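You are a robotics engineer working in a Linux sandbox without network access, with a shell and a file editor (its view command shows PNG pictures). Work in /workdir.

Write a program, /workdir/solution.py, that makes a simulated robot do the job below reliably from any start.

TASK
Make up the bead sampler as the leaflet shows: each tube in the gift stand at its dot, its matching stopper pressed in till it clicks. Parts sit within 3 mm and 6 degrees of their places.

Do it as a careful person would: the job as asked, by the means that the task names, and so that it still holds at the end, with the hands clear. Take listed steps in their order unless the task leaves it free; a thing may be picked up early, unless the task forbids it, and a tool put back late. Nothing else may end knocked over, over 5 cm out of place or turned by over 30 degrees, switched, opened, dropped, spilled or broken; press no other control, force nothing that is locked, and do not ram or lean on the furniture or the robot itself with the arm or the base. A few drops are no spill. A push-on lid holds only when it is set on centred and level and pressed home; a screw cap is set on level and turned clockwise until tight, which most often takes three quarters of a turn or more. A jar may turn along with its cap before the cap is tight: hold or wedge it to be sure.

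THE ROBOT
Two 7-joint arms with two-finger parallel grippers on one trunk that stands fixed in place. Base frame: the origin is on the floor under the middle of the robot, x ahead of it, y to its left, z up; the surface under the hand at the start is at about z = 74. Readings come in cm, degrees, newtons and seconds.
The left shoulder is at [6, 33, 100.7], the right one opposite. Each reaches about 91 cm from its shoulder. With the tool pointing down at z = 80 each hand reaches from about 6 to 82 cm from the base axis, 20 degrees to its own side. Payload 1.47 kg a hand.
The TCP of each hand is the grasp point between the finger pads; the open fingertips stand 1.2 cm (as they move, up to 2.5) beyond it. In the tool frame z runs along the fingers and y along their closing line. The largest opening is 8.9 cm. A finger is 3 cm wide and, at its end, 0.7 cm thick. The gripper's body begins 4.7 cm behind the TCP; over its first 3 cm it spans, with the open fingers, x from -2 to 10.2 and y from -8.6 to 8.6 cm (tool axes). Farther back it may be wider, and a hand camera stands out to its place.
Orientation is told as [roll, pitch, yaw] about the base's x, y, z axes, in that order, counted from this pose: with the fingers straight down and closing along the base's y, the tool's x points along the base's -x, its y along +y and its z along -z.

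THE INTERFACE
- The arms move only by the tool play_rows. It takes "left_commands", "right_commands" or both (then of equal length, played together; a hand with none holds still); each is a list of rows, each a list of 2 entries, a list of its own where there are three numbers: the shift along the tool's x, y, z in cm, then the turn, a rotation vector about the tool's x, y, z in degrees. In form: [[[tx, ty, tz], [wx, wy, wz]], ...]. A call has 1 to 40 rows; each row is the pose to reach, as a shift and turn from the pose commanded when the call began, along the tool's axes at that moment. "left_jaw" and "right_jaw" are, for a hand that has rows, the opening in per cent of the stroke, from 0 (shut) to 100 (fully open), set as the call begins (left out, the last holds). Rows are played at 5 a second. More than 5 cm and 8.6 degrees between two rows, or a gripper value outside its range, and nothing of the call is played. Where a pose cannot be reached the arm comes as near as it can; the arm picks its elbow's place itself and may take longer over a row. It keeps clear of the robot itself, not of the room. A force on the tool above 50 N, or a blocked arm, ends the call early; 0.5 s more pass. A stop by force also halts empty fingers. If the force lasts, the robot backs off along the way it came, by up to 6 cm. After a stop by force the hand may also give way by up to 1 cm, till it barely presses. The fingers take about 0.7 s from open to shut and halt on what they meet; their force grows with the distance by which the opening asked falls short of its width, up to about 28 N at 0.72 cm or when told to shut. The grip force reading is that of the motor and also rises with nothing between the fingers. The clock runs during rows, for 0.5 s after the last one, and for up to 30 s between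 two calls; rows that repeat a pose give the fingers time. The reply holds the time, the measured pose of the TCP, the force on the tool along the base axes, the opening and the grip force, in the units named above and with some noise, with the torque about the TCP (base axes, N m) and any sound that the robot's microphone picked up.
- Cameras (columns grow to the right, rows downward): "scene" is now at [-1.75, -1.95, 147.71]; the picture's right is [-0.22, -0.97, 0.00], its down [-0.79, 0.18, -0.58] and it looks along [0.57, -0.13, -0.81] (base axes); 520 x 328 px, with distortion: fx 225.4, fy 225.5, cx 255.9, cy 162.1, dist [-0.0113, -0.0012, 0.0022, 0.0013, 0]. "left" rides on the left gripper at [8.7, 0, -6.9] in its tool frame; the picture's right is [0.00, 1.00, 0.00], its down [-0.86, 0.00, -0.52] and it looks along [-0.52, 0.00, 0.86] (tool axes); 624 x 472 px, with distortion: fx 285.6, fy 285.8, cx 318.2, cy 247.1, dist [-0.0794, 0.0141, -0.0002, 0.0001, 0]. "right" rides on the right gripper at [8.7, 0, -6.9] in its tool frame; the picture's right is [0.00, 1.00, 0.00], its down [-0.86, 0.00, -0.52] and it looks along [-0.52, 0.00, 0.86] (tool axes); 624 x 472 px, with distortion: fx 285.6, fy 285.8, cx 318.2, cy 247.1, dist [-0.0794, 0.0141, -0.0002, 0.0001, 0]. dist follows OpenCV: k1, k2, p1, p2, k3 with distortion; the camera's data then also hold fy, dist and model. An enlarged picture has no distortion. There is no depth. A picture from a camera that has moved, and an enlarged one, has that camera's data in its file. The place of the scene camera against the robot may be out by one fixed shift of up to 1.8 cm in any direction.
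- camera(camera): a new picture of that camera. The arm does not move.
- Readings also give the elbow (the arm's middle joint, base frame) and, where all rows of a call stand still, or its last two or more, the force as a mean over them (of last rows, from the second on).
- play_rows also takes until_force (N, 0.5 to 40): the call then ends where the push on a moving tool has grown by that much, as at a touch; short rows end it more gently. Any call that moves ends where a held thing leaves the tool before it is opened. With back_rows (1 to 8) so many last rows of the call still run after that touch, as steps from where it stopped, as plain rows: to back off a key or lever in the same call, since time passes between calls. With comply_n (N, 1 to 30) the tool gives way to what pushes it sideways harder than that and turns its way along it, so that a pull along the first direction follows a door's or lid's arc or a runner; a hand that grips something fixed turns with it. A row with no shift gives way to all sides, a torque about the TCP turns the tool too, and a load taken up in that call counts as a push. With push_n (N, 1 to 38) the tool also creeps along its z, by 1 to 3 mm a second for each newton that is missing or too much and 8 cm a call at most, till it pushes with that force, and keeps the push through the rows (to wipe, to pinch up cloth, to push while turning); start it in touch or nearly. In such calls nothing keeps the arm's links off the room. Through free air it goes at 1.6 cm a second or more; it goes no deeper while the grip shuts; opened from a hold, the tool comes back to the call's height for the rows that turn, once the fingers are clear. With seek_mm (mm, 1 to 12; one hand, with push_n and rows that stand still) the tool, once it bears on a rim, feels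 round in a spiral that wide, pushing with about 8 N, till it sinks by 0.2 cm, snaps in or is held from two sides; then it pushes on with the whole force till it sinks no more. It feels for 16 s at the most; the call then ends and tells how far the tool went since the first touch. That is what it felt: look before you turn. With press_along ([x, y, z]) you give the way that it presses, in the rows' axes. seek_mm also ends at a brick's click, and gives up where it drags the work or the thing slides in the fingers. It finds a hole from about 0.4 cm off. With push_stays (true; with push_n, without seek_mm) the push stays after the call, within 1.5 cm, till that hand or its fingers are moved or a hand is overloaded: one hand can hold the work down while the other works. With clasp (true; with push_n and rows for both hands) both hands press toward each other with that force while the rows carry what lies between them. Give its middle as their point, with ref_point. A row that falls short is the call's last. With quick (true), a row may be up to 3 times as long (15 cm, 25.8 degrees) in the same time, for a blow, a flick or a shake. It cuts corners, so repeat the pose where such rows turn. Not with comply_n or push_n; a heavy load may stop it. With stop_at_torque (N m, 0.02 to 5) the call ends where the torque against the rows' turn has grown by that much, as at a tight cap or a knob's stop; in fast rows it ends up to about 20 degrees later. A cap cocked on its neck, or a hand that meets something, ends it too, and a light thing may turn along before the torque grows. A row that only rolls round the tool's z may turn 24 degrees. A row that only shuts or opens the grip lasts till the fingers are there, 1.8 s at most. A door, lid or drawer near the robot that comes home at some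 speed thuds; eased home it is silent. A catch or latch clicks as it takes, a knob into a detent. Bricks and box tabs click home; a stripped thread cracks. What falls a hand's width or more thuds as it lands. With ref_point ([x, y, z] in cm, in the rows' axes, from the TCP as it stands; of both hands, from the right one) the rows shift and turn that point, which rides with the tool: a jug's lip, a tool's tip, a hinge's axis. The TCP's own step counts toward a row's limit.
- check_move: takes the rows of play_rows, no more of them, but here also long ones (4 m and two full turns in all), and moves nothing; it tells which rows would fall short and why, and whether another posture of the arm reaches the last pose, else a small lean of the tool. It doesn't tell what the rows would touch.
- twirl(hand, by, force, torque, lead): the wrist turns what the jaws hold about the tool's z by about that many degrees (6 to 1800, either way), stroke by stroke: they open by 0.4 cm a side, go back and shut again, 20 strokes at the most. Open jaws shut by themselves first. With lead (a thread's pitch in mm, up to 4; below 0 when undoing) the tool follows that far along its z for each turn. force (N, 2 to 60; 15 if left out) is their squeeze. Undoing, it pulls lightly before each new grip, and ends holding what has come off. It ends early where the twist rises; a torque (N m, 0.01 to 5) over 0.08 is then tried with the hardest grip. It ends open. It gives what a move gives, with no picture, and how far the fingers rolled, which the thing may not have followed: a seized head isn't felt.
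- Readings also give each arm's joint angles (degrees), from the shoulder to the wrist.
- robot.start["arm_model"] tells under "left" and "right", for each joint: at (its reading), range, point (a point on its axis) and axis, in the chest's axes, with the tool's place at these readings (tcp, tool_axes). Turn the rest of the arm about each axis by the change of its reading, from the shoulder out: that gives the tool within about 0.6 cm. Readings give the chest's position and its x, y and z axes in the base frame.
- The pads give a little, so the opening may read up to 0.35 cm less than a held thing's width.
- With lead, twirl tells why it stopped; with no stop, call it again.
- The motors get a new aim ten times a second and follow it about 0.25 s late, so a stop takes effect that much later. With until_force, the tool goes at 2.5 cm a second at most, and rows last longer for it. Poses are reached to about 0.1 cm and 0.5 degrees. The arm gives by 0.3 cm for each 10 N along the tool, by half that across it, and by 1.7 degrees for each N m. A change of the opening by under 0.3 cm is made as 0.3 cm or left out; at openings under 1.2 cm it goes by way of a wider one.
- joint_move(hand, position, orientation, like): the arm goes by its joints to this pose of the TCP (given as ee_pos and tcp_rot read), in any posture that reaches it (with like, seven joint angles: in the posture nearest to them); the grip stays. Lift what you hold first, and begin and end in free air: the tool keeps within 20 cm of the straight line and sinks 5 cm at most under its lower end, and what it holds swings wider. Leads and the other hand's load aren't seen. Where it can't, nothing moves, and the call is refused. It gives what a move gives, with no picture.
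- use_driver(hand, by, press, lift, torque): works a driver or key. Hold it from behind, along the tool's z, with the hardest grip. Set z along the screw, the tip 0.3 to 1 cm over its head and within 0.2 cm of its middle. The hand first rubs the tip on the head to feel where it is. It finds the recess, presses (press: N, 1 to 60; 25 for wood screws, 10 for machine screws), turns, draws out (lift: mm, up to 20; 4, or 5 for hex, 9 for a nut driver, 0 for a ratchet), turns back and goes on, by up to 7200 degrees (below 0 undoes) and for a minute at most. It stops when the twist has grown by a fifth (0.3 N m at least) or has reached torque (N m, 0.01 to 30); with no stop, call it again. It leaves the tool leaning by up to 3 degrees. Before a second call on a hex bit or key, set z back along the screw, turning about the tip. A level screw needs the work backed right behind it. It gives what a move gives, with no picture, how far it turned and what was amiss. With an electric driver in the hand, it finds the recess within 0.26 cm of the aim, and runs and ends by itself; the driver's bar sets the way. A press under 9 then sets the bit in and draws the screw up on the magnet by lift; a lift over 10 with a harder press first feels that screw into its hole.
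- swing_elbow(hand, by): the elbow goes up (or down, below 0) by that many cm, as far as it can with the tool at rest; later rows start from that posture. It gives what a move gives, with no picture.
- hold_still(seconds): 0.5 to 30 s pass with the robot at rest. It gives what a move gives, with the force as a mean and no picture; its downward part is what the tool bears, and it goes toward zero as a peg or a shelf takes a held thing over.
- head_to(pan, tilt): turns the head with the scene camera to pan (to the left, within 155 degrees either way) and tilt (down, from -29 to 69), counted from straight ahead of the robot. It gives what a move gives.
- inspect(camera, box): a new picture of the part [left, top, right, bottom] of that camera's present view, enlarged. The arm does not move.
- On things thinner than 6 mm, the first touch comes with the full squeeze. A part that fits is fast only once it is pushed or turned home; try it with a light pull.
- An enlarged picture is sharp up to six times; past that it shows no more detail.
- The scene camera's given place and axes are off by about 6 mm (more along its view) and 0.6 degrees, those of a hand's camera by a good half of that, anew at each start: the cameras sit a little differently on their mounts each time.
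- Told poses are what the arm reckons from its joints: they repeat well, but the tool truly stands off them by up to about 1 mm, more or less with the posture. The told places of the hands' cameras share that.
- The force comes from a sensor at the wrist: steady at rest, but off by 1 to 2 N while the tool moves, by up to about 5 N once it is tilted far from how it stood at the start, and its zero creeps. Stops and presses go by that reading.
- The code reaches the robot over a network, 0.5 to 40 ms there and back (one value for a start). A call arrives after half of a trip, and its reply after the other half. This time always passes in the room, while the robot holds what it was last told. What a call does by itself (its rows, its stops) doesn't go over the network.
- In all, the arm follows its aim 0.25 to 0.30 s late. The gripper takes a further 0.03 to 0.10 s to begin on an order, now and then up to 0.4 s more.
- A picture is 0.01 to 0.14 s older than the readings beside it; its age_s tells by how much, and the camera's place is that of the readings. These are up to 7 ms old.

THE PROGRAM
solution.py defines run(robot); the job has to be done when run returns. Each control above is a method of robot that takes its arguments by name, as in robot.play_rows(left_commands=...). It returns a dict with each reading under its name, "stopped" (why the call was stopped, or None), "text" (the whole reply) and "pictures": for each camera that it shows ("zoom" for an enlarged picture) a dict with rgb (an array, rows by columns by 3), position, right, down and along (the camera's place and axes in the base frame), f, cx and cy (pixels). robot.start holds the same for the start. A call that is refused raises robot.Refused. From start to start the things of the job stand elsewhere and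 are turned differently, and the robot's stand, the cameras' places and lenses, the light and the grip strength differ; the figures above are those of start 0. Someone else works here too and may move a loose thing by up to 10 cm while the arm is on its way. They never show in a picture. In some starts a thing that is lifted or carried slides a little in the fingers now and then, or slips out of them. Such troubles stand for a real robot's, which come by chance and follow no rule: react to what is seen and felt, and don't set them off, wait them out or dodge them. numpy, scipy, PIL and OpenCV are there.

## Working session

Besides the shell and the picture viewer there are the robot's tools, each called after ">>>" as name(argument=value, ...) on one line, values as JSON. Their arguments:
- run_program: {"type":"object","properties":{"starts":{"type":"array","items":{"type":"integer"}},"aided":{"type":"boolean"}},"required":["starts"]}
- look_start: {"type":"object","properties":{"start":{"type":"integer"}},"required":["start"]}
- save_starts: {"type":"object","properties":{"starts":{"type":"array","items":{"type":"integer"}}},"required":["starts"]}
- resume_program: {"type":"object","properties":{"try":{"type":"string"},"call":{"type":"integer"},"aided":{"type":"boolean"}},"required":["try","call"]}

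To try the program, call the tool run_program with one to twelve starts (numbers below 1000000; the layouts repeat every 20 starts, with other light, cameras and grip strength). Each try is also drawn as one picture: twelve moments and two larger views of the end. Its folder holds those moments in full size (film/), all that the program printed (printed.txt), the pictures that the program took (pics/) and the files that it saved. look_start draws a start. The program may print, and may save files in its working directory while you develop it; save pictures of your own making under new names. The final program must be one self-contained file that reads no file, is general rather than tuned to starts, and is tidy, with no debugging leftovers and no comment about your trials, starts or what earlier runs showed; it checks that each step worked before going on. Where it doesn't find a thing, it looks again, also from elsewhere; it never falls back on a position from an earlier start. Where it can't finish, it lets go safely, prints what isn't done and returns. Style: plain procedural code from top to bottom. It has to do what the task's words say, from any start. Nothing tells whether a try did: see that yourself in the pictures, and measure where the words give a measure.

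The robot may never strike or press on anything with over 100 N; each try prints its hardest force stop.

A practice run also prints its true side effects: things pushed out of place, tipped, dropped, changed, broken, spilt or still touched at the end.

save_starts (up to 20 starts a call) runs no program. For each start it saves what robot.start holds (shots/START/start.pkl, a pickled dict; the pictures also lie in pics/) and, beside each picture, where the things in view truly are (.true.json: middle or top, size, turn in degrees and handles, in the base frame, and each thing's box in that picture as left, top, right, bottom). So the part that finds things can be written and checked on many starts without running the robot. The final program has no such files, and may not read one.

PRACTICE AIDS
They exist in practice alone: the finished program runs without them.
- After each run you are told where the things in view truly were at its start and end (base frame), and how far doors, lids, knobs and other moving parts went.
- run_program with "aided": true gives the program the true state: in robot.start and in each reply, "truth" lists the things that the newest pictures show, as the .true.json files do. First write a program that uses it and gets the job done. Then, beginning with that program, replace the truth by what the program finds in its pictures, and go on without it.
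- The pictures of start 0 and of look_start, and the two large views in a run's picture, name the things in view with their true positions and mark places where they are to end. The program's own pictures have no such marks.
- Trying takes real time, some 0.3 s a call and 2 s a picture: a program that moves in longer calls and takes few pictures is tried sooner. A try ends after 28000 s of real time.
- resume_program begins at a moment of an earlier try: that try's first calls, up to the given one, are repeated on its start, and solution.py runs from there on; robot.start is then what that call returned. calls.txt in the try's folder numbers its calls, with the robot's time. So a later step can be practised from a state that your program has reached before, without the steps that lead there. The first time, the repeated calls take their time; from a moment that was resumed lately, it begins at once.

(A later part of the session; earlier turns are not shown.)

```bash
cd /workdir && wc -l src/*.py && cat build.sh && cat src/a_head.py src/b_move.py
```

```text
   81 src/a_head.py
  111 src/aided.py
  173 src/b_move.py
  309 src/c_see.py
  234 src/c_tparts.py
  247 src/d_plan.py
  462 src/e_work.py
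   66 src/z_dev.py
 1683 total
cd /workdir; if [ "$1" = final ]; then cat src/[a-e]_*.py > solution.py; else cat src/[a-e]_*.py src/z_dev.py $@ > solution.py; fi; python3 -c "import ast;ast.parse(open('solution.py').read())"; python3 -m pyflakes solution.py 2>/dev/null
"""Bead sampler: five tubes into the gift stand at their dots, then a stopper into each.

Lengths are in cm and angles in degrees. A tool pose is (position, heading, lean): the
closing line is always level, and a positive lean lifts the hand's camera. A part is a
dict with its kind, colour, centre and axis (from its foot to its top).
"""
import cv2
import numpy as np
from scipy.optimize import least_squares
from scipy.spatial.transform import Rotation

COLOURS = ("red", "orange", "yellow", "green", "blue")
SIDE = {"left": 1, "right": -1}
UP = np.array([0.0, 0.0, 1.0])

# The table, and the board with its tube holders.
TABLE_Z = 74.0
BOARD_Z = TABLE_Z + 1.2
BOARD_HALF = (15.0, 34.0)
HOLDERS = ((6.5, 18.0), (6.5, 23.5), (6.5, 29.0), (-2.0, 20.75), (-2.0, 26.25))
HOLDER_Z = BOARD_Z + 2.4

# The stand, in its own frame: x from the dots to the holes, y along the row.
STAND_Z = BOARD_Z + 3.6
HOLE_FLOOR_Z = BOARD_Z + 0.8
ROW = 4.2 * np.arange(2.0, -3.0, -1.0)
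HOLE_X, HOLE_RADIUS = 0.4, 1.18
DOT_X, DOT_Z, DOT_RADIUS = -2.8, BOARD_Z + 1.42, 0.7

# The parts, along their axes from their centres.
HALF = {"tube": 3.75, "stopper": 1.05}
WIDTH = {"tube": 2.2, "stopper": 2.4}
GRIP_AT = {"tube": 2.4, "stopper": 0.45}
MOUTH_Z = HOLE_FLOOR_Z + 2 * HALF["tube"]
SEAT_Z = {"tube": HOLE_FLOOR_Z + HALF["tube"], "stopper": MOUTH_Z + 0.15}

# Their outlines. Rims: height, radius, and the slopes of the normals of the faces that meet there.
# Walls and coloured bodies: from, to, radius.
RIMS = {"tube": ((3.75, 1.11, 0, 90), (3.75, 0.92, 90, 180), (3.46, 1.11, -90, 0), (3.46, 0.92, 180, 270),
                 (-3.65, 1.06, -90, 0), (-3.52, 0.89, -90, 0)),
        "stopper": ((1.05, 1.1, 45, 90), (0.92, 1.19, 0, 45), (-0.15, 1.2, -90, 0), (-1.05, 0.77, -90, -25))}
WALLS = {"tube": ((-3.65, 3.46, 1.08),), "stopper": ((-0.15, 0.92, 1.2), (-0.85, -0.15, 0.88))}
BODIES = {"tube": ((-3.52, 2.0, 0.9),), "stopper": ((-0.15, 1.0, 1.19), (-1.03, -0.15, 0.84))}

LEAFLET_HALF, LEAFLET_HEIGHT, LEAFLET_SLOPE = 21.0, 26.5, 0.36
WALL_ASIDE = 56.0

# Per colour: its range of hues, and its least saturation and brightness. The dots are as the stoppers.
HUES = {"tube": {"red": (-14, 8, 0.18, 0.15), "orange": (11, 29, 0.28, 0.42), "yellow": (43, 70, 0.24, 0.4),
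                 "green": (105, 165, 0.1, 0.1), "blue": (205, 250, 0.12, 0.1)},
        "stopper": {"red": (-14, 9, 0.42, 0.1), "orange": (17, 39, 0.44, 0.25), "yellow": (45, 80, 0.42, 0.25),
                    "green": (105, 165, 0.36, 0.07), "blue": (205, 250, 0.42, 0.07)}}
EDGE_SEEN = 0.1
CLEAR_SIGHTING = {"tube": 0.33, "stopper": 0.58}

# The arms.
UPPER_ARM, FOREARM, FOREARM_KINK, WRIST_OFFSET, FLANGE_BACK = 29.8, 35.1, 12.0, 7.6, 24.7
STROKE = 8.9
STILL = [[[0, 0, 0], [0, 0, 0]]]
CLEAR_Z = MOUTH_Z + 3.5
PARK = {"left": (30.0, 42.0, 104.0), "right": (28.0, -35.0, 104.0)}

LEANS = np.arange(-35.0, 66.0, 5.0)
TOPPLING = 108.0
# Where on the pads a part may be held (the tool's x and z), and what speaks against it.
PAD_SPOTS = {"tube": ((0, 1.2, 0), (0, 1.6, 0.4), (0, 2.0, 0.8), (0.5, 1.6, 1.0), (-0.5, 1.6, 1.0), (0.6, 2.0, 1.5),
                      (-0.6, 2.0, 1.5)),
             "stopper": ((0, 1.8, 0), (0, 2.0, 0.2), (0, 2.2, 0.5), (0.35, 2.2, 0.9), (-0.35, 2.2, 0.9),
                         (0.7, 2.2, 1.5), (-0.7, 2.2, 1.5), (0.7, 1.8, 1.5), (-0.7, 1.8, 1.5))}
# Looks over a hand's half of the board: ahead of its middle, to the hand's side, heading.
SURVEY = ((-6, 6, 20), (-8, 24, 25), (-2, 20, 80), (-4, 32, 130))
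WIDER_SURVEY = ((-2, 42, 70), (-18, 36, 30), (-20, 12, 20), (6, 10, 100))
# Shifts of the aim (length, azimuth), where a part lands on the rim of its opening.
NUDGES = ([(0.0, 0), (0.08, 180)] + [(0.16, azimuth) for azimuth in (120, 240, 0, 180, 60, 300)]
          + [(0.3, azimuth) for azimuth in (150, 270, 30, 210, 90, 330)])

state = {}


class Trouble(Exception):
    """A step did not work out; the caller looks again and retries."""


# ---------------------------------------------------------------- moving

def turn(axis, degrees):
    return Rotation.from_euler(axis, degrees, degrees=True).as_matrix()


def unit(vector):
    return vector / np.linalg.norm(vector)


def tool_axes(heading, lean):
    return turn("z", heading) @ np.diag([-1.0, 1.0, -1.0]) @ turn("y", lean)


def call(name, **arguments):
    """Runs one control and keeps its readings."""
    try:
        reply = getattr(state["robot"], name)(**arguments)
    except state["robot"].Refused as refusal:
        raise Trouble(f"{name} was refused: {refusal}")
    if "left_ee_pos" in reply:
        state["reading"] = reply
    return reply


def read(hand, name):
    return np.array(state["reading"][f"{hand}_{name}"], float)


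def tool_frame(hand):
    return read(hand, "ee_pos"), turn("xyz", read(hand, "tcp_rot")) @ tool_axes(0, 0)


def tool_pose(hand):
    """The measured pose, with the heading counted as the wrist is really wound."""
    position, axes = tool_frame(hand)
    heading = np.degrees(np.arctan2(-axes[0, 1], axes[1, 1]))
    wound = bearing(hand, position) + SIDE[hand] * (read(hand, "joint angles")[6] + 180)
    heading += 360 * round((wound - heading) / 360)
    return position, heading, np.degrees(np.arctan2(axes[2, 0], -axes[2, 2]))


def shoulder(hand):
    return np.array(state["robot"].start["arm_model"][hand]["point"][0]) + state["reading"]["chest position"]


def bearing(hand, position):
    away = position - shoulder(hand)
    return np.degrees(np.arctan2(away[1], away[0]))


def raised(pose, height):
    return pose[0] + height * UP, pose[1], pose[2]


def between(start, end, step, turn_step):
    """Evenly spaced poses after start, up to end."""
    swing = np.hypot(end[1] - start[1], end[2] - start[2])
    count = int(max(np.linalg.norm(end[0] - start[0]) / step, swing / turn_step)) + 1
    return [tuple(a + (b - a) * k / count for a, b in zip(start, end)) for k in range(1, count + 1)]


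def as_rows(hand, poses):
    position, axes = tool_frame(hand)
    return [[(axes.T @ (pose[0] - position)).tolist(),
             Rotation.from_matrix(axes.T @ tool_axes(*pose[1:])).as_rotvec(degrees=True).tolist()]
            for pose in poses]


def play(hand, rows, gap=None, **options):
    if gap is not None:
        options[f"{hand}_jaw"] = min(100.0, 100.0 * gap / STROKE)
    return call("play_rows", **{f"{hand}_commands": rows}, **options)


def move(hand, *goals, gap=None, step=3.5):
    """Moves through free air by way of the goals and checks that the hand got there."""
    for way in (goals, goals[-1:]):
        poses = []
        for start, end in zip((tool_pose(hand),) + way, way):
            poses += between(start, end, step, 7.5)
        for first in range(0, len(poses), 22):
            chunk = poses[first:first + 22]
            reply = play(hand, as_rows(hand, chunk + chunk[-1:]), gap)
            if reply["stopped"]:
                raise Trouble(f"the {hand} hand stopped: {reply['stopped']}")
        position, heading, lean = tool_pose(hand)
        miss = np.linalg.norm(position - goals[-1][0])
        if miss < 0.6 and np.hypot(heading - goals[-1][1], lean - goals[-1][2]) < 3:
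            return
        if miss > 3:
            break
    raise Trouble(f"the {hand} hand fell short of its pose")


def lower(hand, goal, force, step=0.25):
    """Moves gently to the goal; tells whether a touch ended the move."""
    poses = between(tool_pose(hand), goal, step, 2.0)
    for first in range(0, len(poses), 39):
        chunk = poses[first:first + 39]
        if play(hand, as_rows(hand, chunk + chunk[-1:]), until_force=force)["stopped"]:
            return True
    return False


def set_fingers(hand, gap):
    play(hand, STILL * 4, gap)
    return float(read(hand, "finger_gap"))


def route(hand, start, end, hang=0.0):
    """The easiest way from one pose to another, high over all parts; hang is a load's reach below the TCP."""
    first, last = (raised(pose, max(0.0, CLEAR_Z + max(hang, 3.0) - pose[0][2])) for pose in (start, end))
    ways = [[first, last]]
    for most in (25.0, 0.0):
        righted = [(*pose[:2], np.clip(pose[2], -most, most)) for pose in (first, last)]
        ways += [[first, righted[0], last], [first, righted[1], last], [first, *righted, last]]

    def effort(way):
        strains = [strain(hand, pose) for leg in zip(way, way[1:]) for pose in between(*leg, 12.0, 15.0)]
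        return max(3.0 if value is None else value for value in strains) + strains.count(None) + 0.15 * len(way)

    return min(ways, key=effort) + [end]


def can_follow(hand, goals):
    """Asks the robot whether the arm gets through these poses from where it is."""
    poses = []
    for start, end in zip([tool_pose(hand)] + goals, goals):
        poses += between(start, end, 60.0, 50.0)
    try:
        return "would fall short" not in call("check_move", **{f"{hand}_commands": as_rows(hand, poses)})["text"]
    except Trouble:
        return False


def lift(hand, height):
    """Lifts the tool straight up to that height, however it is turned."""
    position, axes = tool_frame(hand)
    if position[2] < height - 0.5:
        shifts = np.linspace(0, height - position[2], int((height - position[2]) / 2.5) + 2)[1:, None] * (UP @ axes)
        reply = play(hand, [[shift, [0, 0, 0]] for shift in shifts.tolist()])
        if reply["stopped"]:
            raise Trouble(f"the {hand} hand stopped: {reply['stopped']}")


def park(hand):
    """Takes the hand out of the way, into a posture with the elbow high and away from the wall."""
    position, heading, hang = np.array(PARK[hand]), SIDE[hand] * 90.0, hang_of(state["held"])
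    if state["busy"] == hand:
        attempt(move, hand, *route(hand, tool_pose(hand), (position, heading, 0.0), hang))
    lift(hand, CLEAR_Z + 7.5 + hang)
    towards = -SIDE[hand] * bearing(hand, position)
    reply = call("joint_move", hand=hand, position=position.tolist(), orientation=[0.0, 0.0, heading],
                 like=[towards, -40.0, 0.0, 145.0, 0.0, 75.0, towards - 90.0])
    if reply["stopped"]:
        raise Trouble(f"the {hand} hand stopped: {reply['stopped']}")
    if not state["held"]:
        state["busy"] = None


def take_turn(hand):
    """Only one hand is over the board at a time."""
    if state["busy"] not in (None, hand):
        park(state["busy"])
    state["busy"] = hand


def travel(hand, goal, gap=None, hang=0.0):
    take_turn(hand)
    move(hand, *route(hand, tool_pose(hand), goal, hang), gap=gap)
```

```bash
cd /workdir && cat src/c_see.py
```

```text
# ---------------------------------------------------------------- pictures

def mount_corrected(position, axes, error):
    """A camera's place and axes (right, down, along) with its mounting error taken out."""
    return position + error[:3] @ axes, Rotation.from_rotvec(error[3:], degrees=True).as_matrix() @ axes


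def make_view(camera, picture):
    """A picture without distortion, with its camera's data and a mask that leaves out the fingers."""
    f, cx, cy = picture["f"], picture["cx"], picture["cy"]
    rgb = np.ascontiguousarray(picture["rgb"], np.uint8)
    if "dist" in picture:
        lens = np.array([[f, 0, cx], [0, picture["fy"], cy], [0, 0, 1]])
        rgb = cv2.undistort(rgb, lens, np.asarray(picture["dist"], float), None,
                            np.array([[f, 0, cx], [0, f, cy], [0, 0, 1]]))
    told = np.array(picture["position"], float), np.array([picture[k] for k in ("right", "down", "along")], float)
    view = {"camera": camera, "rgb": rgb, "told": told, "f": f, "middle": np.array([cx, cy])}
    view["position"], view["axes"] = mount_corrected(*told, state["mount"][camera])
    view["free"] = np.ones(rgb.shape[:2], np.float32)
    if camera in SIDE:
        view["tool"] = position, axes = tool_frame(camera)
        inner = float(read(camera, "finger_gap")) / 2
        back = 1.3 * (max(0.0, inner - 1.3) / 3.15) ** 2
        for side in (1, -1):
            for ys, zs in (((inner, inner + 1.4), (-1.6, 2.6)), ((inner - 0.5, inner + 5.2), (-4.0, -1.6))):
                corners = box_points((-1.6, 1.6), ys, zs, 99) * (1, side, 1) - (0, 0, back)
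                pixels = project(view, position + corners @ axes.T).clip(-9000, 9000).astype(np.int32)
                cv2.fillConvexPoly(view["free"], cv2.convexHull(pixels), 0)
    return view


def look(camera):
    return make_view(camera, call("camera", camera=camera)["pictures"][camera])


def look_closely(hand, points, margin):
    """An enlarged picture of these points, with that margin around them."""
    lens = state["robot"].start["pictures"][hand]
    position, axes = tool_frame(hand)
    whole = {"position": position + axes @ state["lens"][hand][0], "axes": state["lens"][hand][1] @ axes.T,
             "f": lens["f"], "middle": np.array([lens["cx"], lens["cy"]])}
    points = np.atleast_2d(points)
    pixels = project(whole, np.vstack([points + step * whole["axes"][k] for k in (0, 1) for step in (-margin, margin)]))
    size = np.array(lens["rgb"].shape[1::-1], float)
    half = size / 2 * np.clip((np.ptp(pixels, axis=0) / size).max(), 0.2, 0.95)
    middle = np.clip((pixels.min(0) + pixels.max(0)) / 2, half, size - half)
    box = [int(value) for value in (*(middle - half), *(middle + half))]
    return make_view(hand, call("inspect", camera=hand, box=box)["pictures"]["zoom"])


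def project(view, points):
    seen = (points - view["position"]) @ view["axes"].T
    return view["middle"] + view["f"] * seen[..., :2] / seen[..., 2:].clip(0.5)


def sample(image, pixels):
    """The image's values at pixels of any shape; zero outside the picture."""
    flat = pixels.reshape(-1, 2).astype(np.float32)
    grid = np.resize(flat, (-(-len(flat) // 1024), 1024, 2))
    values = cv2.remap(image, grid, None, cv2.INTER_LINEAR).reshape(-1, *image.shape[2:])
    return values[:len(flat)].reshape(*pixels.shape[:-1], *image.shape[2:])


def pixels_per_cm(view, point):
    return view["f"] / max(3.0, (point - view["position"]) @ view["axes"][2])


def blurred(image, sigma):
    return cv2.GaussianBlur(np.asarray(image, np.float32), (0, 0), max(0.3, min(sigma, 12.0)))


def hsv_of(view):
    """Hue, saturation and brightness, with the board's felt as white."""
    if "hsv" not in view:
        balanced = blurred(view["rgb"], 0.8) / state["white"][view["camera"]]
        view["hsv"] = cv2.split(cv2.cvtColor(balanced, cv2.COLOR_RGB2HSV))
    return view["hsv"]


def ramp(values, low, high):
    return ((values - low) / (high - low)).clip(0, 1)


def softened(maps, sigma):
    """The sharp map of a set of maps, blurred by about that many pixels; also the blur's level."""
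    level = int(round(np.log2(max(sigma, 0.5))))
    if level not in maps:
        maps[level] = blurred(maps["sharp"], 2.0 ** level)
    return maps[level], level


def colour_map(view, kind, colour, sigma=0.5):
    """From 0 to 1: how well each pixel fits the beads, or the stopper, of this colour."""
    if view.get("tint of") != (kind, colour):
        hue, saturation, value = hsv_of(view)
        low, high, faint, dark = HUES[kind][colour]
        past = (hue - (low + high) / 2 + 180) % 360 - 180
        view["tint of"] = kind, colour
        view["tints"] = {"sharp": ramp((high - low) / 2 - abs(past), -3, 3) * ramp(saturation, faint, faint + 0.14)
                         * ramp(value, dark, dark + 0.12) * view["free"]}
    return softened(view["tints"], sigma)[0]


def edge_map(view, sigma):
    """Edge strength as a vector at twice the edge's angle, so that light and dark sides count alike."""
    if "edges" not in view:
        image = np.log(blurred(view["rgb"], 1.1) + 25)
        du, dv = (cv2.Sobel(image, cv2.CV_32F, *order, scale=1 / 8) for order in ((1, 0), (0, 1)))
        uu, vv, uv = (du * du).mean(2), (dv * dv).mean(2), (du * dv).mean(2)
        view["edges"] = {"sharp": np.dstack([uu - vv, 2 * uv]) * (4.0 / (uu + vv + 2e-4) ** 0.7)[..., None]}
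    return softened(view["edges"], sigma)


def edge_fit(view, points, tangents, blur):
    """How strongly the picture has edges at these outline points, running along these tangents."""
    pixels = project(view, points)
    along = project(view, points + 0.05 * tangents) - pixels
    du, dv = along[..., 0], along[..., 1]
    image, level = edge_map(view, blur * pixels_per_cm(view, points.reshape(-1, 3)[0]))
    edges = sample(image, pixels) * 1.3 ** max(level, 0)
    return (edges[..., 0] * (dv * dv - du * du) - edges[..., 1] * 2 * du * dv) / (du * du + dv * dv + 1e-6)


def search(score, guess, spread, blur=0.2, rounds=12, count=400):
    """Finds the best values near the guess by ever narrower sampling; score(tries, blur) rates each row."""
    dice = np.random.default_rng(1)
    best, shape = np.array(guess, float), np.diag(np.array(spread, float))
    for step in range(rounds):
        tries = best + dice.standard_normal((count * (3 if step == 0 else 1), len(best))) @ shape.T
        tries[0] = best
        values = score(tries, blur * (0.015 / blur) ** min(1.0, step / (rounds - 4)))
        order = np.argsort(-values)
        best = tries[order[0]]
        near = tries[order[:count // 14]] - best
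        shape = np.linalg.cholesky(0.75 * near.T @ near / len(near) + 0.1 * shape @ shape.T + 1e-10 * np.eye(len(best)))
    return best, values[order[0]]


# ---------------------------------------------------------------- the board, the leaflet and the stand

def placed(poses, points):
    """Points of a thing's own frame in the base frame, for one or many poses (x, y, yaw)."""
    poses, points = np.asarray(poses, float)[..., None, :], np.asarray(points, float)
    cos, sin = np.cos(np.radians(poses[..., 2])), np.sin(np.radians(poses[..., 2]))
    x, y, z = np.atleast_2d(points).T
    result = np.stack([poses[..., 0] + cos * x - sin * y, poses[..., 1] + sin * x + cos * y, z + 0 * cos], -1)
    return result[..., 0, :] if points.ndim == 1 else result


def frame_points(half_x, half_y, z):
    """Points round a rectangle."""
    xs, ys = np.linspace(-1, 1, 12)[1:-1], np.linspace(-1, 1, 22)[1:-1]
    return np.array([(x * half_x, side * half_y, z) for x in xs for side in (-1, 1)]
                    + [(side * half_x, y * half_y, z) for y in ys for side in (-1, 1)])


def greyness(view):
    """Higher on felt and paper than on wood."""
    if "grey" not in view:
        rgb = blurred(view["rgb"], 1.0) + 10
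        view["grey"] = np.log(rgb[..., 2] / rgb[..., 0])
    return view["grey"]


def darkness(view):
    """Higher on the stand than on the felt."""
    if "dark" not in view:
        view["dark"] = ramp(blurred(view["rgb"][..., 1], 0.8) / state["white"][view["camera"]][1], 0.6, 0.35)
    return view["dark"]


def contrast(views, image_of, poses, inner, outer, most):
    """How much the image is higher at a thing's inner points than at the outer ones paired with them."""
    total = 0.0
    for view in views:
        pixels = [project(view, placed(poses, points)) for points in (inner, outer)]
        both = sample(view["free"], pixels[0]) * sample(view["free"], pixels[1])
        step = sample(image_of(view), pixels[0]) - sample(image_of(view), pixels[1])
        total = total + (both * step.clip(-most, most)).mean(-1) / most
    return total / len(views)


def find_board(views, guess, spread):
    """The board's pose from the rim of its felt, and how clearly that shows."""
    def score(poses, blur):
        band = 0.25 + blur
        inner = frame_points(*(np.array(BOARD_HALF) - 0.5 - band), BOARD_Z)
        outer = frame_points(*(np.array(BOARD_HALF) - 0.5 + band), BOARD_Z)
        return contrast(views, greyness, poses, inner, outer, 0.15)
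    return search(score, guess, spread, blur=max(spread[:2]) / 2, count=600)


def find_leaflet(view, board):
    """The pose of the middle of the leaflet's front foot, and how clearly that shows."""
    def score(poses, blur):
        band = 0.7 + blur
        sides = [(rise, side) for rise in np.linspace(2, 9, 8) for side in (-1, 1)]
        foot = np.linspace(-19, 19, 16)
        inner = [(LEAFLET_SLOPE * band, y, TABLE_Z + band) for y in foot]
        inner += [(LEAFLET_SLOPE * rise, side * (LEAFLET_HALF - band), TABLE_Z + rise) for rise, side in sides]
        outer = [(-min(band, 1.2), y, TABLE_Z) for y in foot]
        outer += [(LEAFLET_SLOPE * rise, side * (LEAFLET_HALF + band), TABLE_Z + rise) for rise, side in sides]
        return contrast([view], greyness, poses, inner, outer, 0.25)
    return search(score, (*placed(board, (20.0, 0, 0))[:2], board[2]), (2.5, 9.0, 5.0), blur=2.0, count=600)


def take_white(views, board):
    """Notes the colour of the felt as this camera sees it."""
    felt = placed(board, box_points((-13, 13), (-32, 32), (BOARD_Z, BOARD_Z), 1.5))
    colours = []
    for view in views:
        pixels = project(view, felt)
        colours.append(sample(blurred(view["rgb"], 2.0), pixels)[sample(view["free"], pixels) > 0.99])
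    colours = np.vstack(colours)
    colours = colours[(colours.max(1) < 250) & (colours[:, 1] > 0.7 * np.median(colours[:, 1]))]
    if len(colours) < 30:
        raise Trouble("the board is not in view")
    state["white"][views[0]["camera"]] = (np.median(colours / colours[:, 1:2], axis=0)
                                          * np.median(colours[:, 1])).astype(np.float32)


def stand_marks():
    """The centres and radii of the five dots and the five holes."""
    return (np.array([(DOT_X, y, DOT_Z) for y in ROW] + [(HOLE_X, y, STAND_Z) for y in ROW]),
            np.repeat([DOT_RADIUS, HOLE_RADIUS], len(ROW)))


def circle(count):
    """Points and tangents of the level unit circle."""
    angles = np.linspace(0, 2 * np.pi, count, endpoint=False)
    points = np.stack([np.cos(angles), np.sin(angles), 0 * angles], -1)
    return points, np.cross(UP, points)


def fit_stand(views, guess, spread=(0.3, 0.3, 1.0)):
    """The stand's pose from the outlines of its dots and holes, and how many of these fit."""
    centres, radii = stand_marks()
    ring, tangents = circle(20)
    points = (centres[:, None] + radii[:, None, None] * ring).reshape(-1, 3)
    tangents = np.tile(tangents, (len(radii), 1))

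    def fits(poses, blur):
        outline, along = placed(poses, points), placed(poses * (0, 0, 1), tangents)
        return np.array([edge_fit(view, outline, along, blur) for view in views])

    pose, _ = search(lambda poses, blur: fits(poses, blur).mean((0, 2)), guess, spread,
                     blur=max(0.1, spread[0] / 2), count=250)
    marks = fits(pose, 0.02).reshape(len(views), len(radii), -1)
    return pose, int((np.percentile(marks, 35, axis=2).max(0) > EDGE_SEEN).sum())


def find_stand(views):
    """Searches the board for the dark stand, and reads the order of its dots."""
    def score(poses, blur):
        band = 0.8 + blur
        inner, outer = frame_points(3.0, 10.5, DOT_Z), frame_points(4.2 + band, 11.8 + band, DOT_Z)
        return contrast(views, darkness, poses, inner, outer, 1.0)

    rough, _ = search(score, state["board"], (7.0, 10.0, 30.0), blur=2.0, count=700)
    options = []
    for half_turn in (0, 180):
        pose, marks = fit_stand(views, rough + (0, 0, half_turn), (0.8, 0.6, 2.5))
        dots = placed(pose, stand_marks()[0][:len(ROW)])
        tints = np.array([sum(sample(colour_map(view, "stopper", colour), project(view, dots)) for view in views)
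                          for colour in COLOURS])
        order = [COLOURS[k] for k in tints.argmax(0)]
        if len(set(order)) == len(COLOURS) and marks >= 4:
            options.append((marks, pose, order))
    if not options:
        raise Trouble("the gift stand is not to be seen")
    _, state["stand"], state["order"] = max(options, key=lambda option: option[0])


def calibrate(hand, views):
    """Finds how the hand's camera sits on its mount, from views of the stand at several headings."""
    centres, radii = stand_marks()
    ring, tangents = circle(32)
    sightings = []
    for view in views:
        rough, _ = fit_stand([view], state["stand"], (0.6, 0.6, 1.5))
        for centre, radius in zip(centres, radii):
            sight = turn("z", -rough[2]) @ (view["position"] - placed(rough, centre))
            if centre[2] < STAND_Z and sight[0] > 0.15 * sight[2]:
                continue
            outline = placed(rough, centre) + radius * ring

            def fits(shifts, blur):
                return edge_fit(view, outline + shifts[..., None, :] @ np.eye(2, 3), tangents, blur)

            shift, _ = search(lambda shifts, blur: fits(shifts, blur).mean(-1), (0, 0), (0.08, 0.08),
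                              blur=0.05, rounds=7, count=90)
            if np.percentile(fits(shift, 0.02), 20) > EDGE_SEEN:
                sightings.append((view, centre, project(view, placed(rough, centre) + (*shift, 0))))

    def misfit(values):
        errors = [values[:3] / 0.5, values[3:6] / 0.5, values[9:] / 0.08]
        for view, centre, pixel in sightings:
            position, axes = mount_corrected(*view["told"], values[:6])
            point = placed(values[6:9], centre) + values[9] * UP
            seen = project({**view, "position": position, "axes": axes}, point)
            errors.append((seen - pixel) / pixels_per_cm(view, point) / 0.02)
        return np.concatenate(errors)

    result = least_squares(misfit, np.r_[np.zeros(6), state["stand"], 0.0], loss="soft_l1")
    if len(sightings) < 12 or np.median(abs(result.fun[7:])) > 2.0:
        raise Trouble(f"the {hand} camera could not be checked against the stand")
    state["mount"][hand], state["stand"] = result.x[:6], result.x[6:9]
```

```bash
cd /workdir && cat src/c_tparts.py
```

```text
# ---------------------------------------------------------------- the parts in the pictures

def crosses(eye, points, body, shrink, reach):
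    """Whether the sight lines to the points, taken reach times as far, meet a body round the z axis."""
    way = points - eye
    ends = [(z - eye[..., 2]) / (way[..., 2] + 1e-9) for z in (body[0] + shrink, body[1] - shrink)]
    enter, leave = np.minimum(*ends), np.maximum(*ends).clip(None, reach)
    nearest = (-eye[..., 0] * way[..., 0] / (way[..., 0] ** 2 + way[..., 1] ** 2 + 1e-9)).clip(enter, leave)
    return (enter < leave) & (np.hypot(eye[..., 0] + nearest * way[..., 0], nearest * way[..., 1]) < body[2] - shrink)


def own_frames(view, centres, axes):
    """Per pose, axes with z along the part and x towards the camera, and the camera's place in them."""
    to_eye = view["position"] - centres
    sideways = np.cross(axes, to_eye + 1e-6)
    sideways /= np.linalg.norm(sideways, axis=-1, keepdims=True)
    frames = np.stack([np.cross(sideways, axes), sideways, axes], 1)
    return frames, np.einsum("nij,nj->ni", frames, to_eye)[:, None]


def wall_lines(eye, wall, count):
    """Points on the two lines that bound a cylinder as it is seen from the eye."""
    low, high, radius = wall
    cos = (radius / eye[..., 0]).clip(0, 1)
    side, z = np.repeat([1, -1], count), np.tile(np.linspace(low, high, 2 * count + 1)[1::2], 2)
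    return np.stack(np.broadcast_arrays(radius * cos, side * radius * np.sqrt(1 - cos ** 2), z), -1)


def hidden_below(point):
    """The height up to which a part at that point is hidden in the stand or in a holder."""
    if distance_across(point, placed(state["stand"], stand_marks()[0][len(ROW):])) < 1.5:
        return STAND_Z
    return HOLDER_Z if distance_across(point, placed(state["board"], [(*xy, 0) for xy in HOLDERS])) < 1.5 else 0.0


def outline_fit(view, part, centres, axes, blur):
    """Per pose, how well the picture's edges follow the part's rims and walls."""
    frames, eye = own_frames(view, centres, axes)
    ring, around = circle(28)
    pieces = []
    for height, radius, *slopes in RIMS[part["kind"]]:
        points = np.tile(radius * ring + height * UP, (len(centres), 1, 1))
        facing = [((eye - points) * (np.cos(slope) * ring + np.sin(slope) * UP)).sum(-1) > 0
                  for slope in np.radians(slopes)]
        pieces.append((points, around + 0 * points, facing[0] | facing[1]))
    for wall in WALLS[part["kind"]]:
        points = wall_lines(eye, wall, int(2 + 1.5 * (wall[1] - wall[0])))
        pieces.append((points, UP + 0 * points, points[..., 1] != 0))
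    points, tangents, shown = (np.concatenate(column, 1) for column in zip(*pieces))
    for body in BODIES[part["kind"]]:
        shown &= ~crosses(eye, points, body, 0.07, 1.0)
    points = centres[:, None] + points @ frames
    weights = shown * (points[..., 2] > hidden_below(centres[0])) * sample(view["free"], project(view, points))
    return (weights * np.tanh(edge_fit(view, points, tangents @ frames, blur) / 0.35)).sum(1) / (weights.sum(1) + 4)


def colour_fit(view, part, centres, axes, blur):
    """Per pose, how much more of the colour lies within the part's coloured body than round it."""
    frames, eye = own_frames(view, centres, axes)
    tints = colour_map(view, part["kind"], part["colour"], min(blur, 0.2) * pixels_per_cm(view, centres[0]))
    ring, _ = circle(10)
    means = []
    for margin in (-0.12 - min(blur, 0.3) / 2, 0.2 + blur):
        bodies = [(low - margin, high + margin, radius + margin) for low, high, radius in BODIES[part["kind"]]]
        points = [wall_lines(eye, body, int(1 + body[1] - body[0])) for body in bodies]
        points += [np.tile(body[2] * ring + z * UP, (len(centres), 1, 1)) for body in bodies for z in body[:2]]
        points = np.concatenate(points, 1)
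        in_room = centres[:, None] + points @ frames
        pixels = project(view, in_room)
        weights = (in_room[..., 2] > hidden_below(centres[0])) * sample(view["free"], pixels)
        for body in bodies if margin > 0 else ():
            weights *= ~crosses(eye, points, body, 0.03, 9.0)
        means.append((weights * sample(tints, pixels)).sum(1) / (weights.sum(1) + 1))
    return means[0] - means[1]


def showing(views, point):
    """The four steepest views that show the point."""
    views = [view for view in views if sample(view["free"], project(view, point[None]))[0] > 0.99]
    return sorted(views, key=lambda view: unit(point - view["position"])[2])[:4]


def direction(azimuth, elevation):
    azimuth, elevation = np.radians(azimuth), np.radians(elevation)
    return np.stack([np.cos(azimuth) * np.cos(elevation), np.sin(azimuth) * np.cos(elevation), np.sin(elevation)], -1)


def refit(views, part, shift, lift=0.05, swing=3.0):
    """The part at the pose that fits the views best, about that far from its present one.

    Its "outline" and "tint" tell how well its edges and its colour fit there."""
    axis = part["axis"]
    guess = np.r_[part["centre"], np.degrees([np.arctan2(axis[1], axis[0]), np.arcsin(axis[2])])]
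    lying = abs(axis[2]) < 0.995
    spread = np.array([shift, shift, lift, swing * lying, min(swing, 12 / HALF[part["kind"]]) * lying]) + 1e-3

    def fits(tries, blur):
        pose = tries[:, :3], direction(tries[:, 3], tries[:, 4])
        return [sum(fit(view, part, *pose, blur) for view in views) / len(views) for fit in (outline_fit, colour_fit)]

    def score(tries, blur):
        outline, tint = fits(tries, blur)
        return outline + (0.5 + 2 * blur) * tint - 0.004 * (((tries - guess) / spread) ** 2)[:, [2, 4]].sum(1)

    best, _ = search(score, guess, spread, blur=max(0.12, shift / 2), rounds=10, count=200 if swing * lying > 20 else 100)
    outline, tint = fits(best[None], 0.04)
    return {**part, "centre": best[:3], "axis": direction(*best[3:]) if lying else axis,
            "outline": outline[0], "tint": tint[0]}


def merit(part):
    """How sure the sighting of a part is: about 1 for a clear one."""
    return max(0.0, part["outline"] - 0.2) * max(0.0, part["tint"]) ** 0.5 / CLEAR_SIGHTING[part["kind"]]


def own_place(pose, points):
    """The x and y of points in a thing's own frame."""
    return (points[..., :2] - pose[:2]) @ turn("z", pose[2])[:2, :2]


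def floor_under(points):
    """The height of the board or the table under the points."""
    return np.where((abs(own_place(state["board"], points)) < BOARD_HALF).all(-1), BOARD_Z, TABLE_Z)


def end_for_end(part):
    """The part the other way round, with its coloured body at the same place."""
    low, high, _ = BODIES[part["kind"]][0]
    return {**part, "centre": part["centre"] + (low + high) * part["axis"], "axis": -part["axis"]}


def identify(views, kind, colour, near, shift, enough):
    """The part that fits best near that point: upright, lying or, for a stopper, upside down."""
    fits = []
    postures = [UP, direction(0.0, 0.0), direction(180.0, 0.0)]
    if kind == "stopper":
        postures = [UP, -UP] + [direction(azimuth, 10.0) for azimuth in (0.0, 120.0, 240.0)]
    for axis in postures:
        lying = abs(axis[2]) < 0.9
        centre = np.r_[near[:2], floor_under(near) + (WIDTH[kind] / 2 if lying else HALF[kind])]
        part = {"kind": kind, "colour": colour, "centre": centre, "axis": axis}
        fits.append(refit(views, part, shift + (lying and kind == "tube"), 0.6, 50.0))
        if lying:
            fits.append(refit(views, end_for_end(fits[-1]), 0.3, 0.4, 10.0))
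        if max(merit(fit) for fit in fits) > enough:
            break
    return max(fits, key=lambda part: merit(part) + 0.05 * part["axis"][2])


def spots(views, kind, colour):
    """Places on the table at which the views agree on a patch of this colour, the likeliest first."""
    grid = placed(state["board"], box_points((-36, 30), (-62, 62), (0, 0), 0.6)[::2])
    own = own_place(state["leaflet"], grid)
    grid = grid[(own[:, 0] < -0.5) | (abs(own[:, 1]) > LEAFLET_HALF + 1)]
    agreement = 0.0
    for height in (1.2, 4.0):
        grid[:, 2] = floor_under(grid) + height
        tint, seen = 0.0, 0.6
        for view in views:
            pixels = project(view, grid)
            tint = tint + sample(colour_map(view, kind, colour, 4.0) - colour_map(view, kind, colour, 16.0), pixels)
            seen = seen + sample(view["free"], pixels)
        agreement = np.maximum(agreement, tint / seen)
    found = []
    while len(found) < 6 and agreement.max() > 0.06:
        found.append(grid[agreement.argmax()])
        agreement[np.linalg.norm((grid - found[-1])[:, :2], axis=1) < 3.0] = 0
    return found


def search_views(views, kind, colour):
    """The best sighting of a part in wide views, away from the other things of its colour; or None."""
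    others = [part["centre"] for key, part in state["parts"].items() if key[1] == colour and key[0] != kind]
    others.append(placed(state["stand"], (DOT_X, ROW[state["order"].index(colour)], DOT_Z)))
    others += state["false"]
    best = None
    for spot in spots(views, kind, colour):
        if showing(views, spot) and distance_across(spot, others) > 1.8:
            part = identify(showing(views, spot), kind, colour, spot, 0.6, 0.6)
            body = part["centre"] + np.linspace(-0.8, 0.8, 5)[:, None] * HALF[kind] * part["axis"]
            if distance_across(body, others) > 1.8 and merit(part) > (merit(best) if best else 0.25):
                best = part
                if merit(best) > 0.7:
                    break
    return best


def distance_across(points, others):
    """The least level distance between two sets of points."""
    return np.linalg.norm((np.atleast_2d(points)[:, None] - np.array(others))[..., :2], axis=-1).min()


def fit_hold(view, part, hold):
    """The part as it is seen between the fingers, where it may have slid down or swung about the closing line."""
    view = {**view, "free": np.ones_like(view["free"]), "tint of": None}
    position, axes = view["tool"]
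    grip, down = GRIP_AT[part["kind"]], -axes.T @ UP
    pivot = np.array([hold[0], 0.0, hold[1]]) + grip * held_axis(hold[2])
    ways, spread = np.array([down, np.cross(down, (0, 1, 0)), (0, 1, 0)]), np.array([0.4, 0.1, 0.12, 3.0])

    def pose(tries):
        along = held_axis(hold[2] + tries[:, 3])
        return position + (pivot + tries[:, :3] @ ways - grip * along) @ axes.T, along @ axes.T

    def score(tries, blur):
        outline, tint = (fit(view, part, *pose(tries), blur) for fit in (outline_fit, colour_fit))
        return outline + (0.1 + 2 * blur) * tint - 0.004 * ((tries / spread) ** 2).sum(1)

    best, _ = search(score, np.zeros(4), spread, blur=0.12, count=250)
    centres, along = pose(best[None])
    outline, tint = (fit(view, part, centres, along, 0.04)[0] for fit in (outline_fit, colour_fit))
    return {**part, "centre": centres[0], "axis": along[0], "outline": outline, "tint": tint}


def held_axis(angle):
    return np.stack([np.sin(np.radians(angle)), 0 * angle, -np.cos(np.radians(angle))], -1)


def fit_hole(view, guess):
    """The middle of the stand's hole near the guess, or None."""
    ring, tangents = circle(40)

    def fits(shifts, blur):
        return edge_fit(view, guess + HOLE_RADIUS * ring + shifts[..., None, :] @ np.eye(2, 3), tangents, blur)

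    shift, _ = search(lambda shifts, blur: np.tanh(fits(shifts, blur) / 0.35).mean(-1), (0, 0), (0.25, 0.25),
                      blur=0.12, rounds=9, count=120)
    inside, outside = (np.median(sample(blurred(view["rgb"][..., 0], 1.0), project(view, guess + (*shift, 0) + radius * ring)))
                       for radius in (HOLE_RADIUS - 0.2, HOLE_RADIUS + 0.2))
    if np.percentile(fits(shift, 0.02), 35) > EDGE_SEEN and inside < 0.8 * outside and np.linalg.norm(shift) < 0.8:
        return guess + (*shift, 0)
    return None
```

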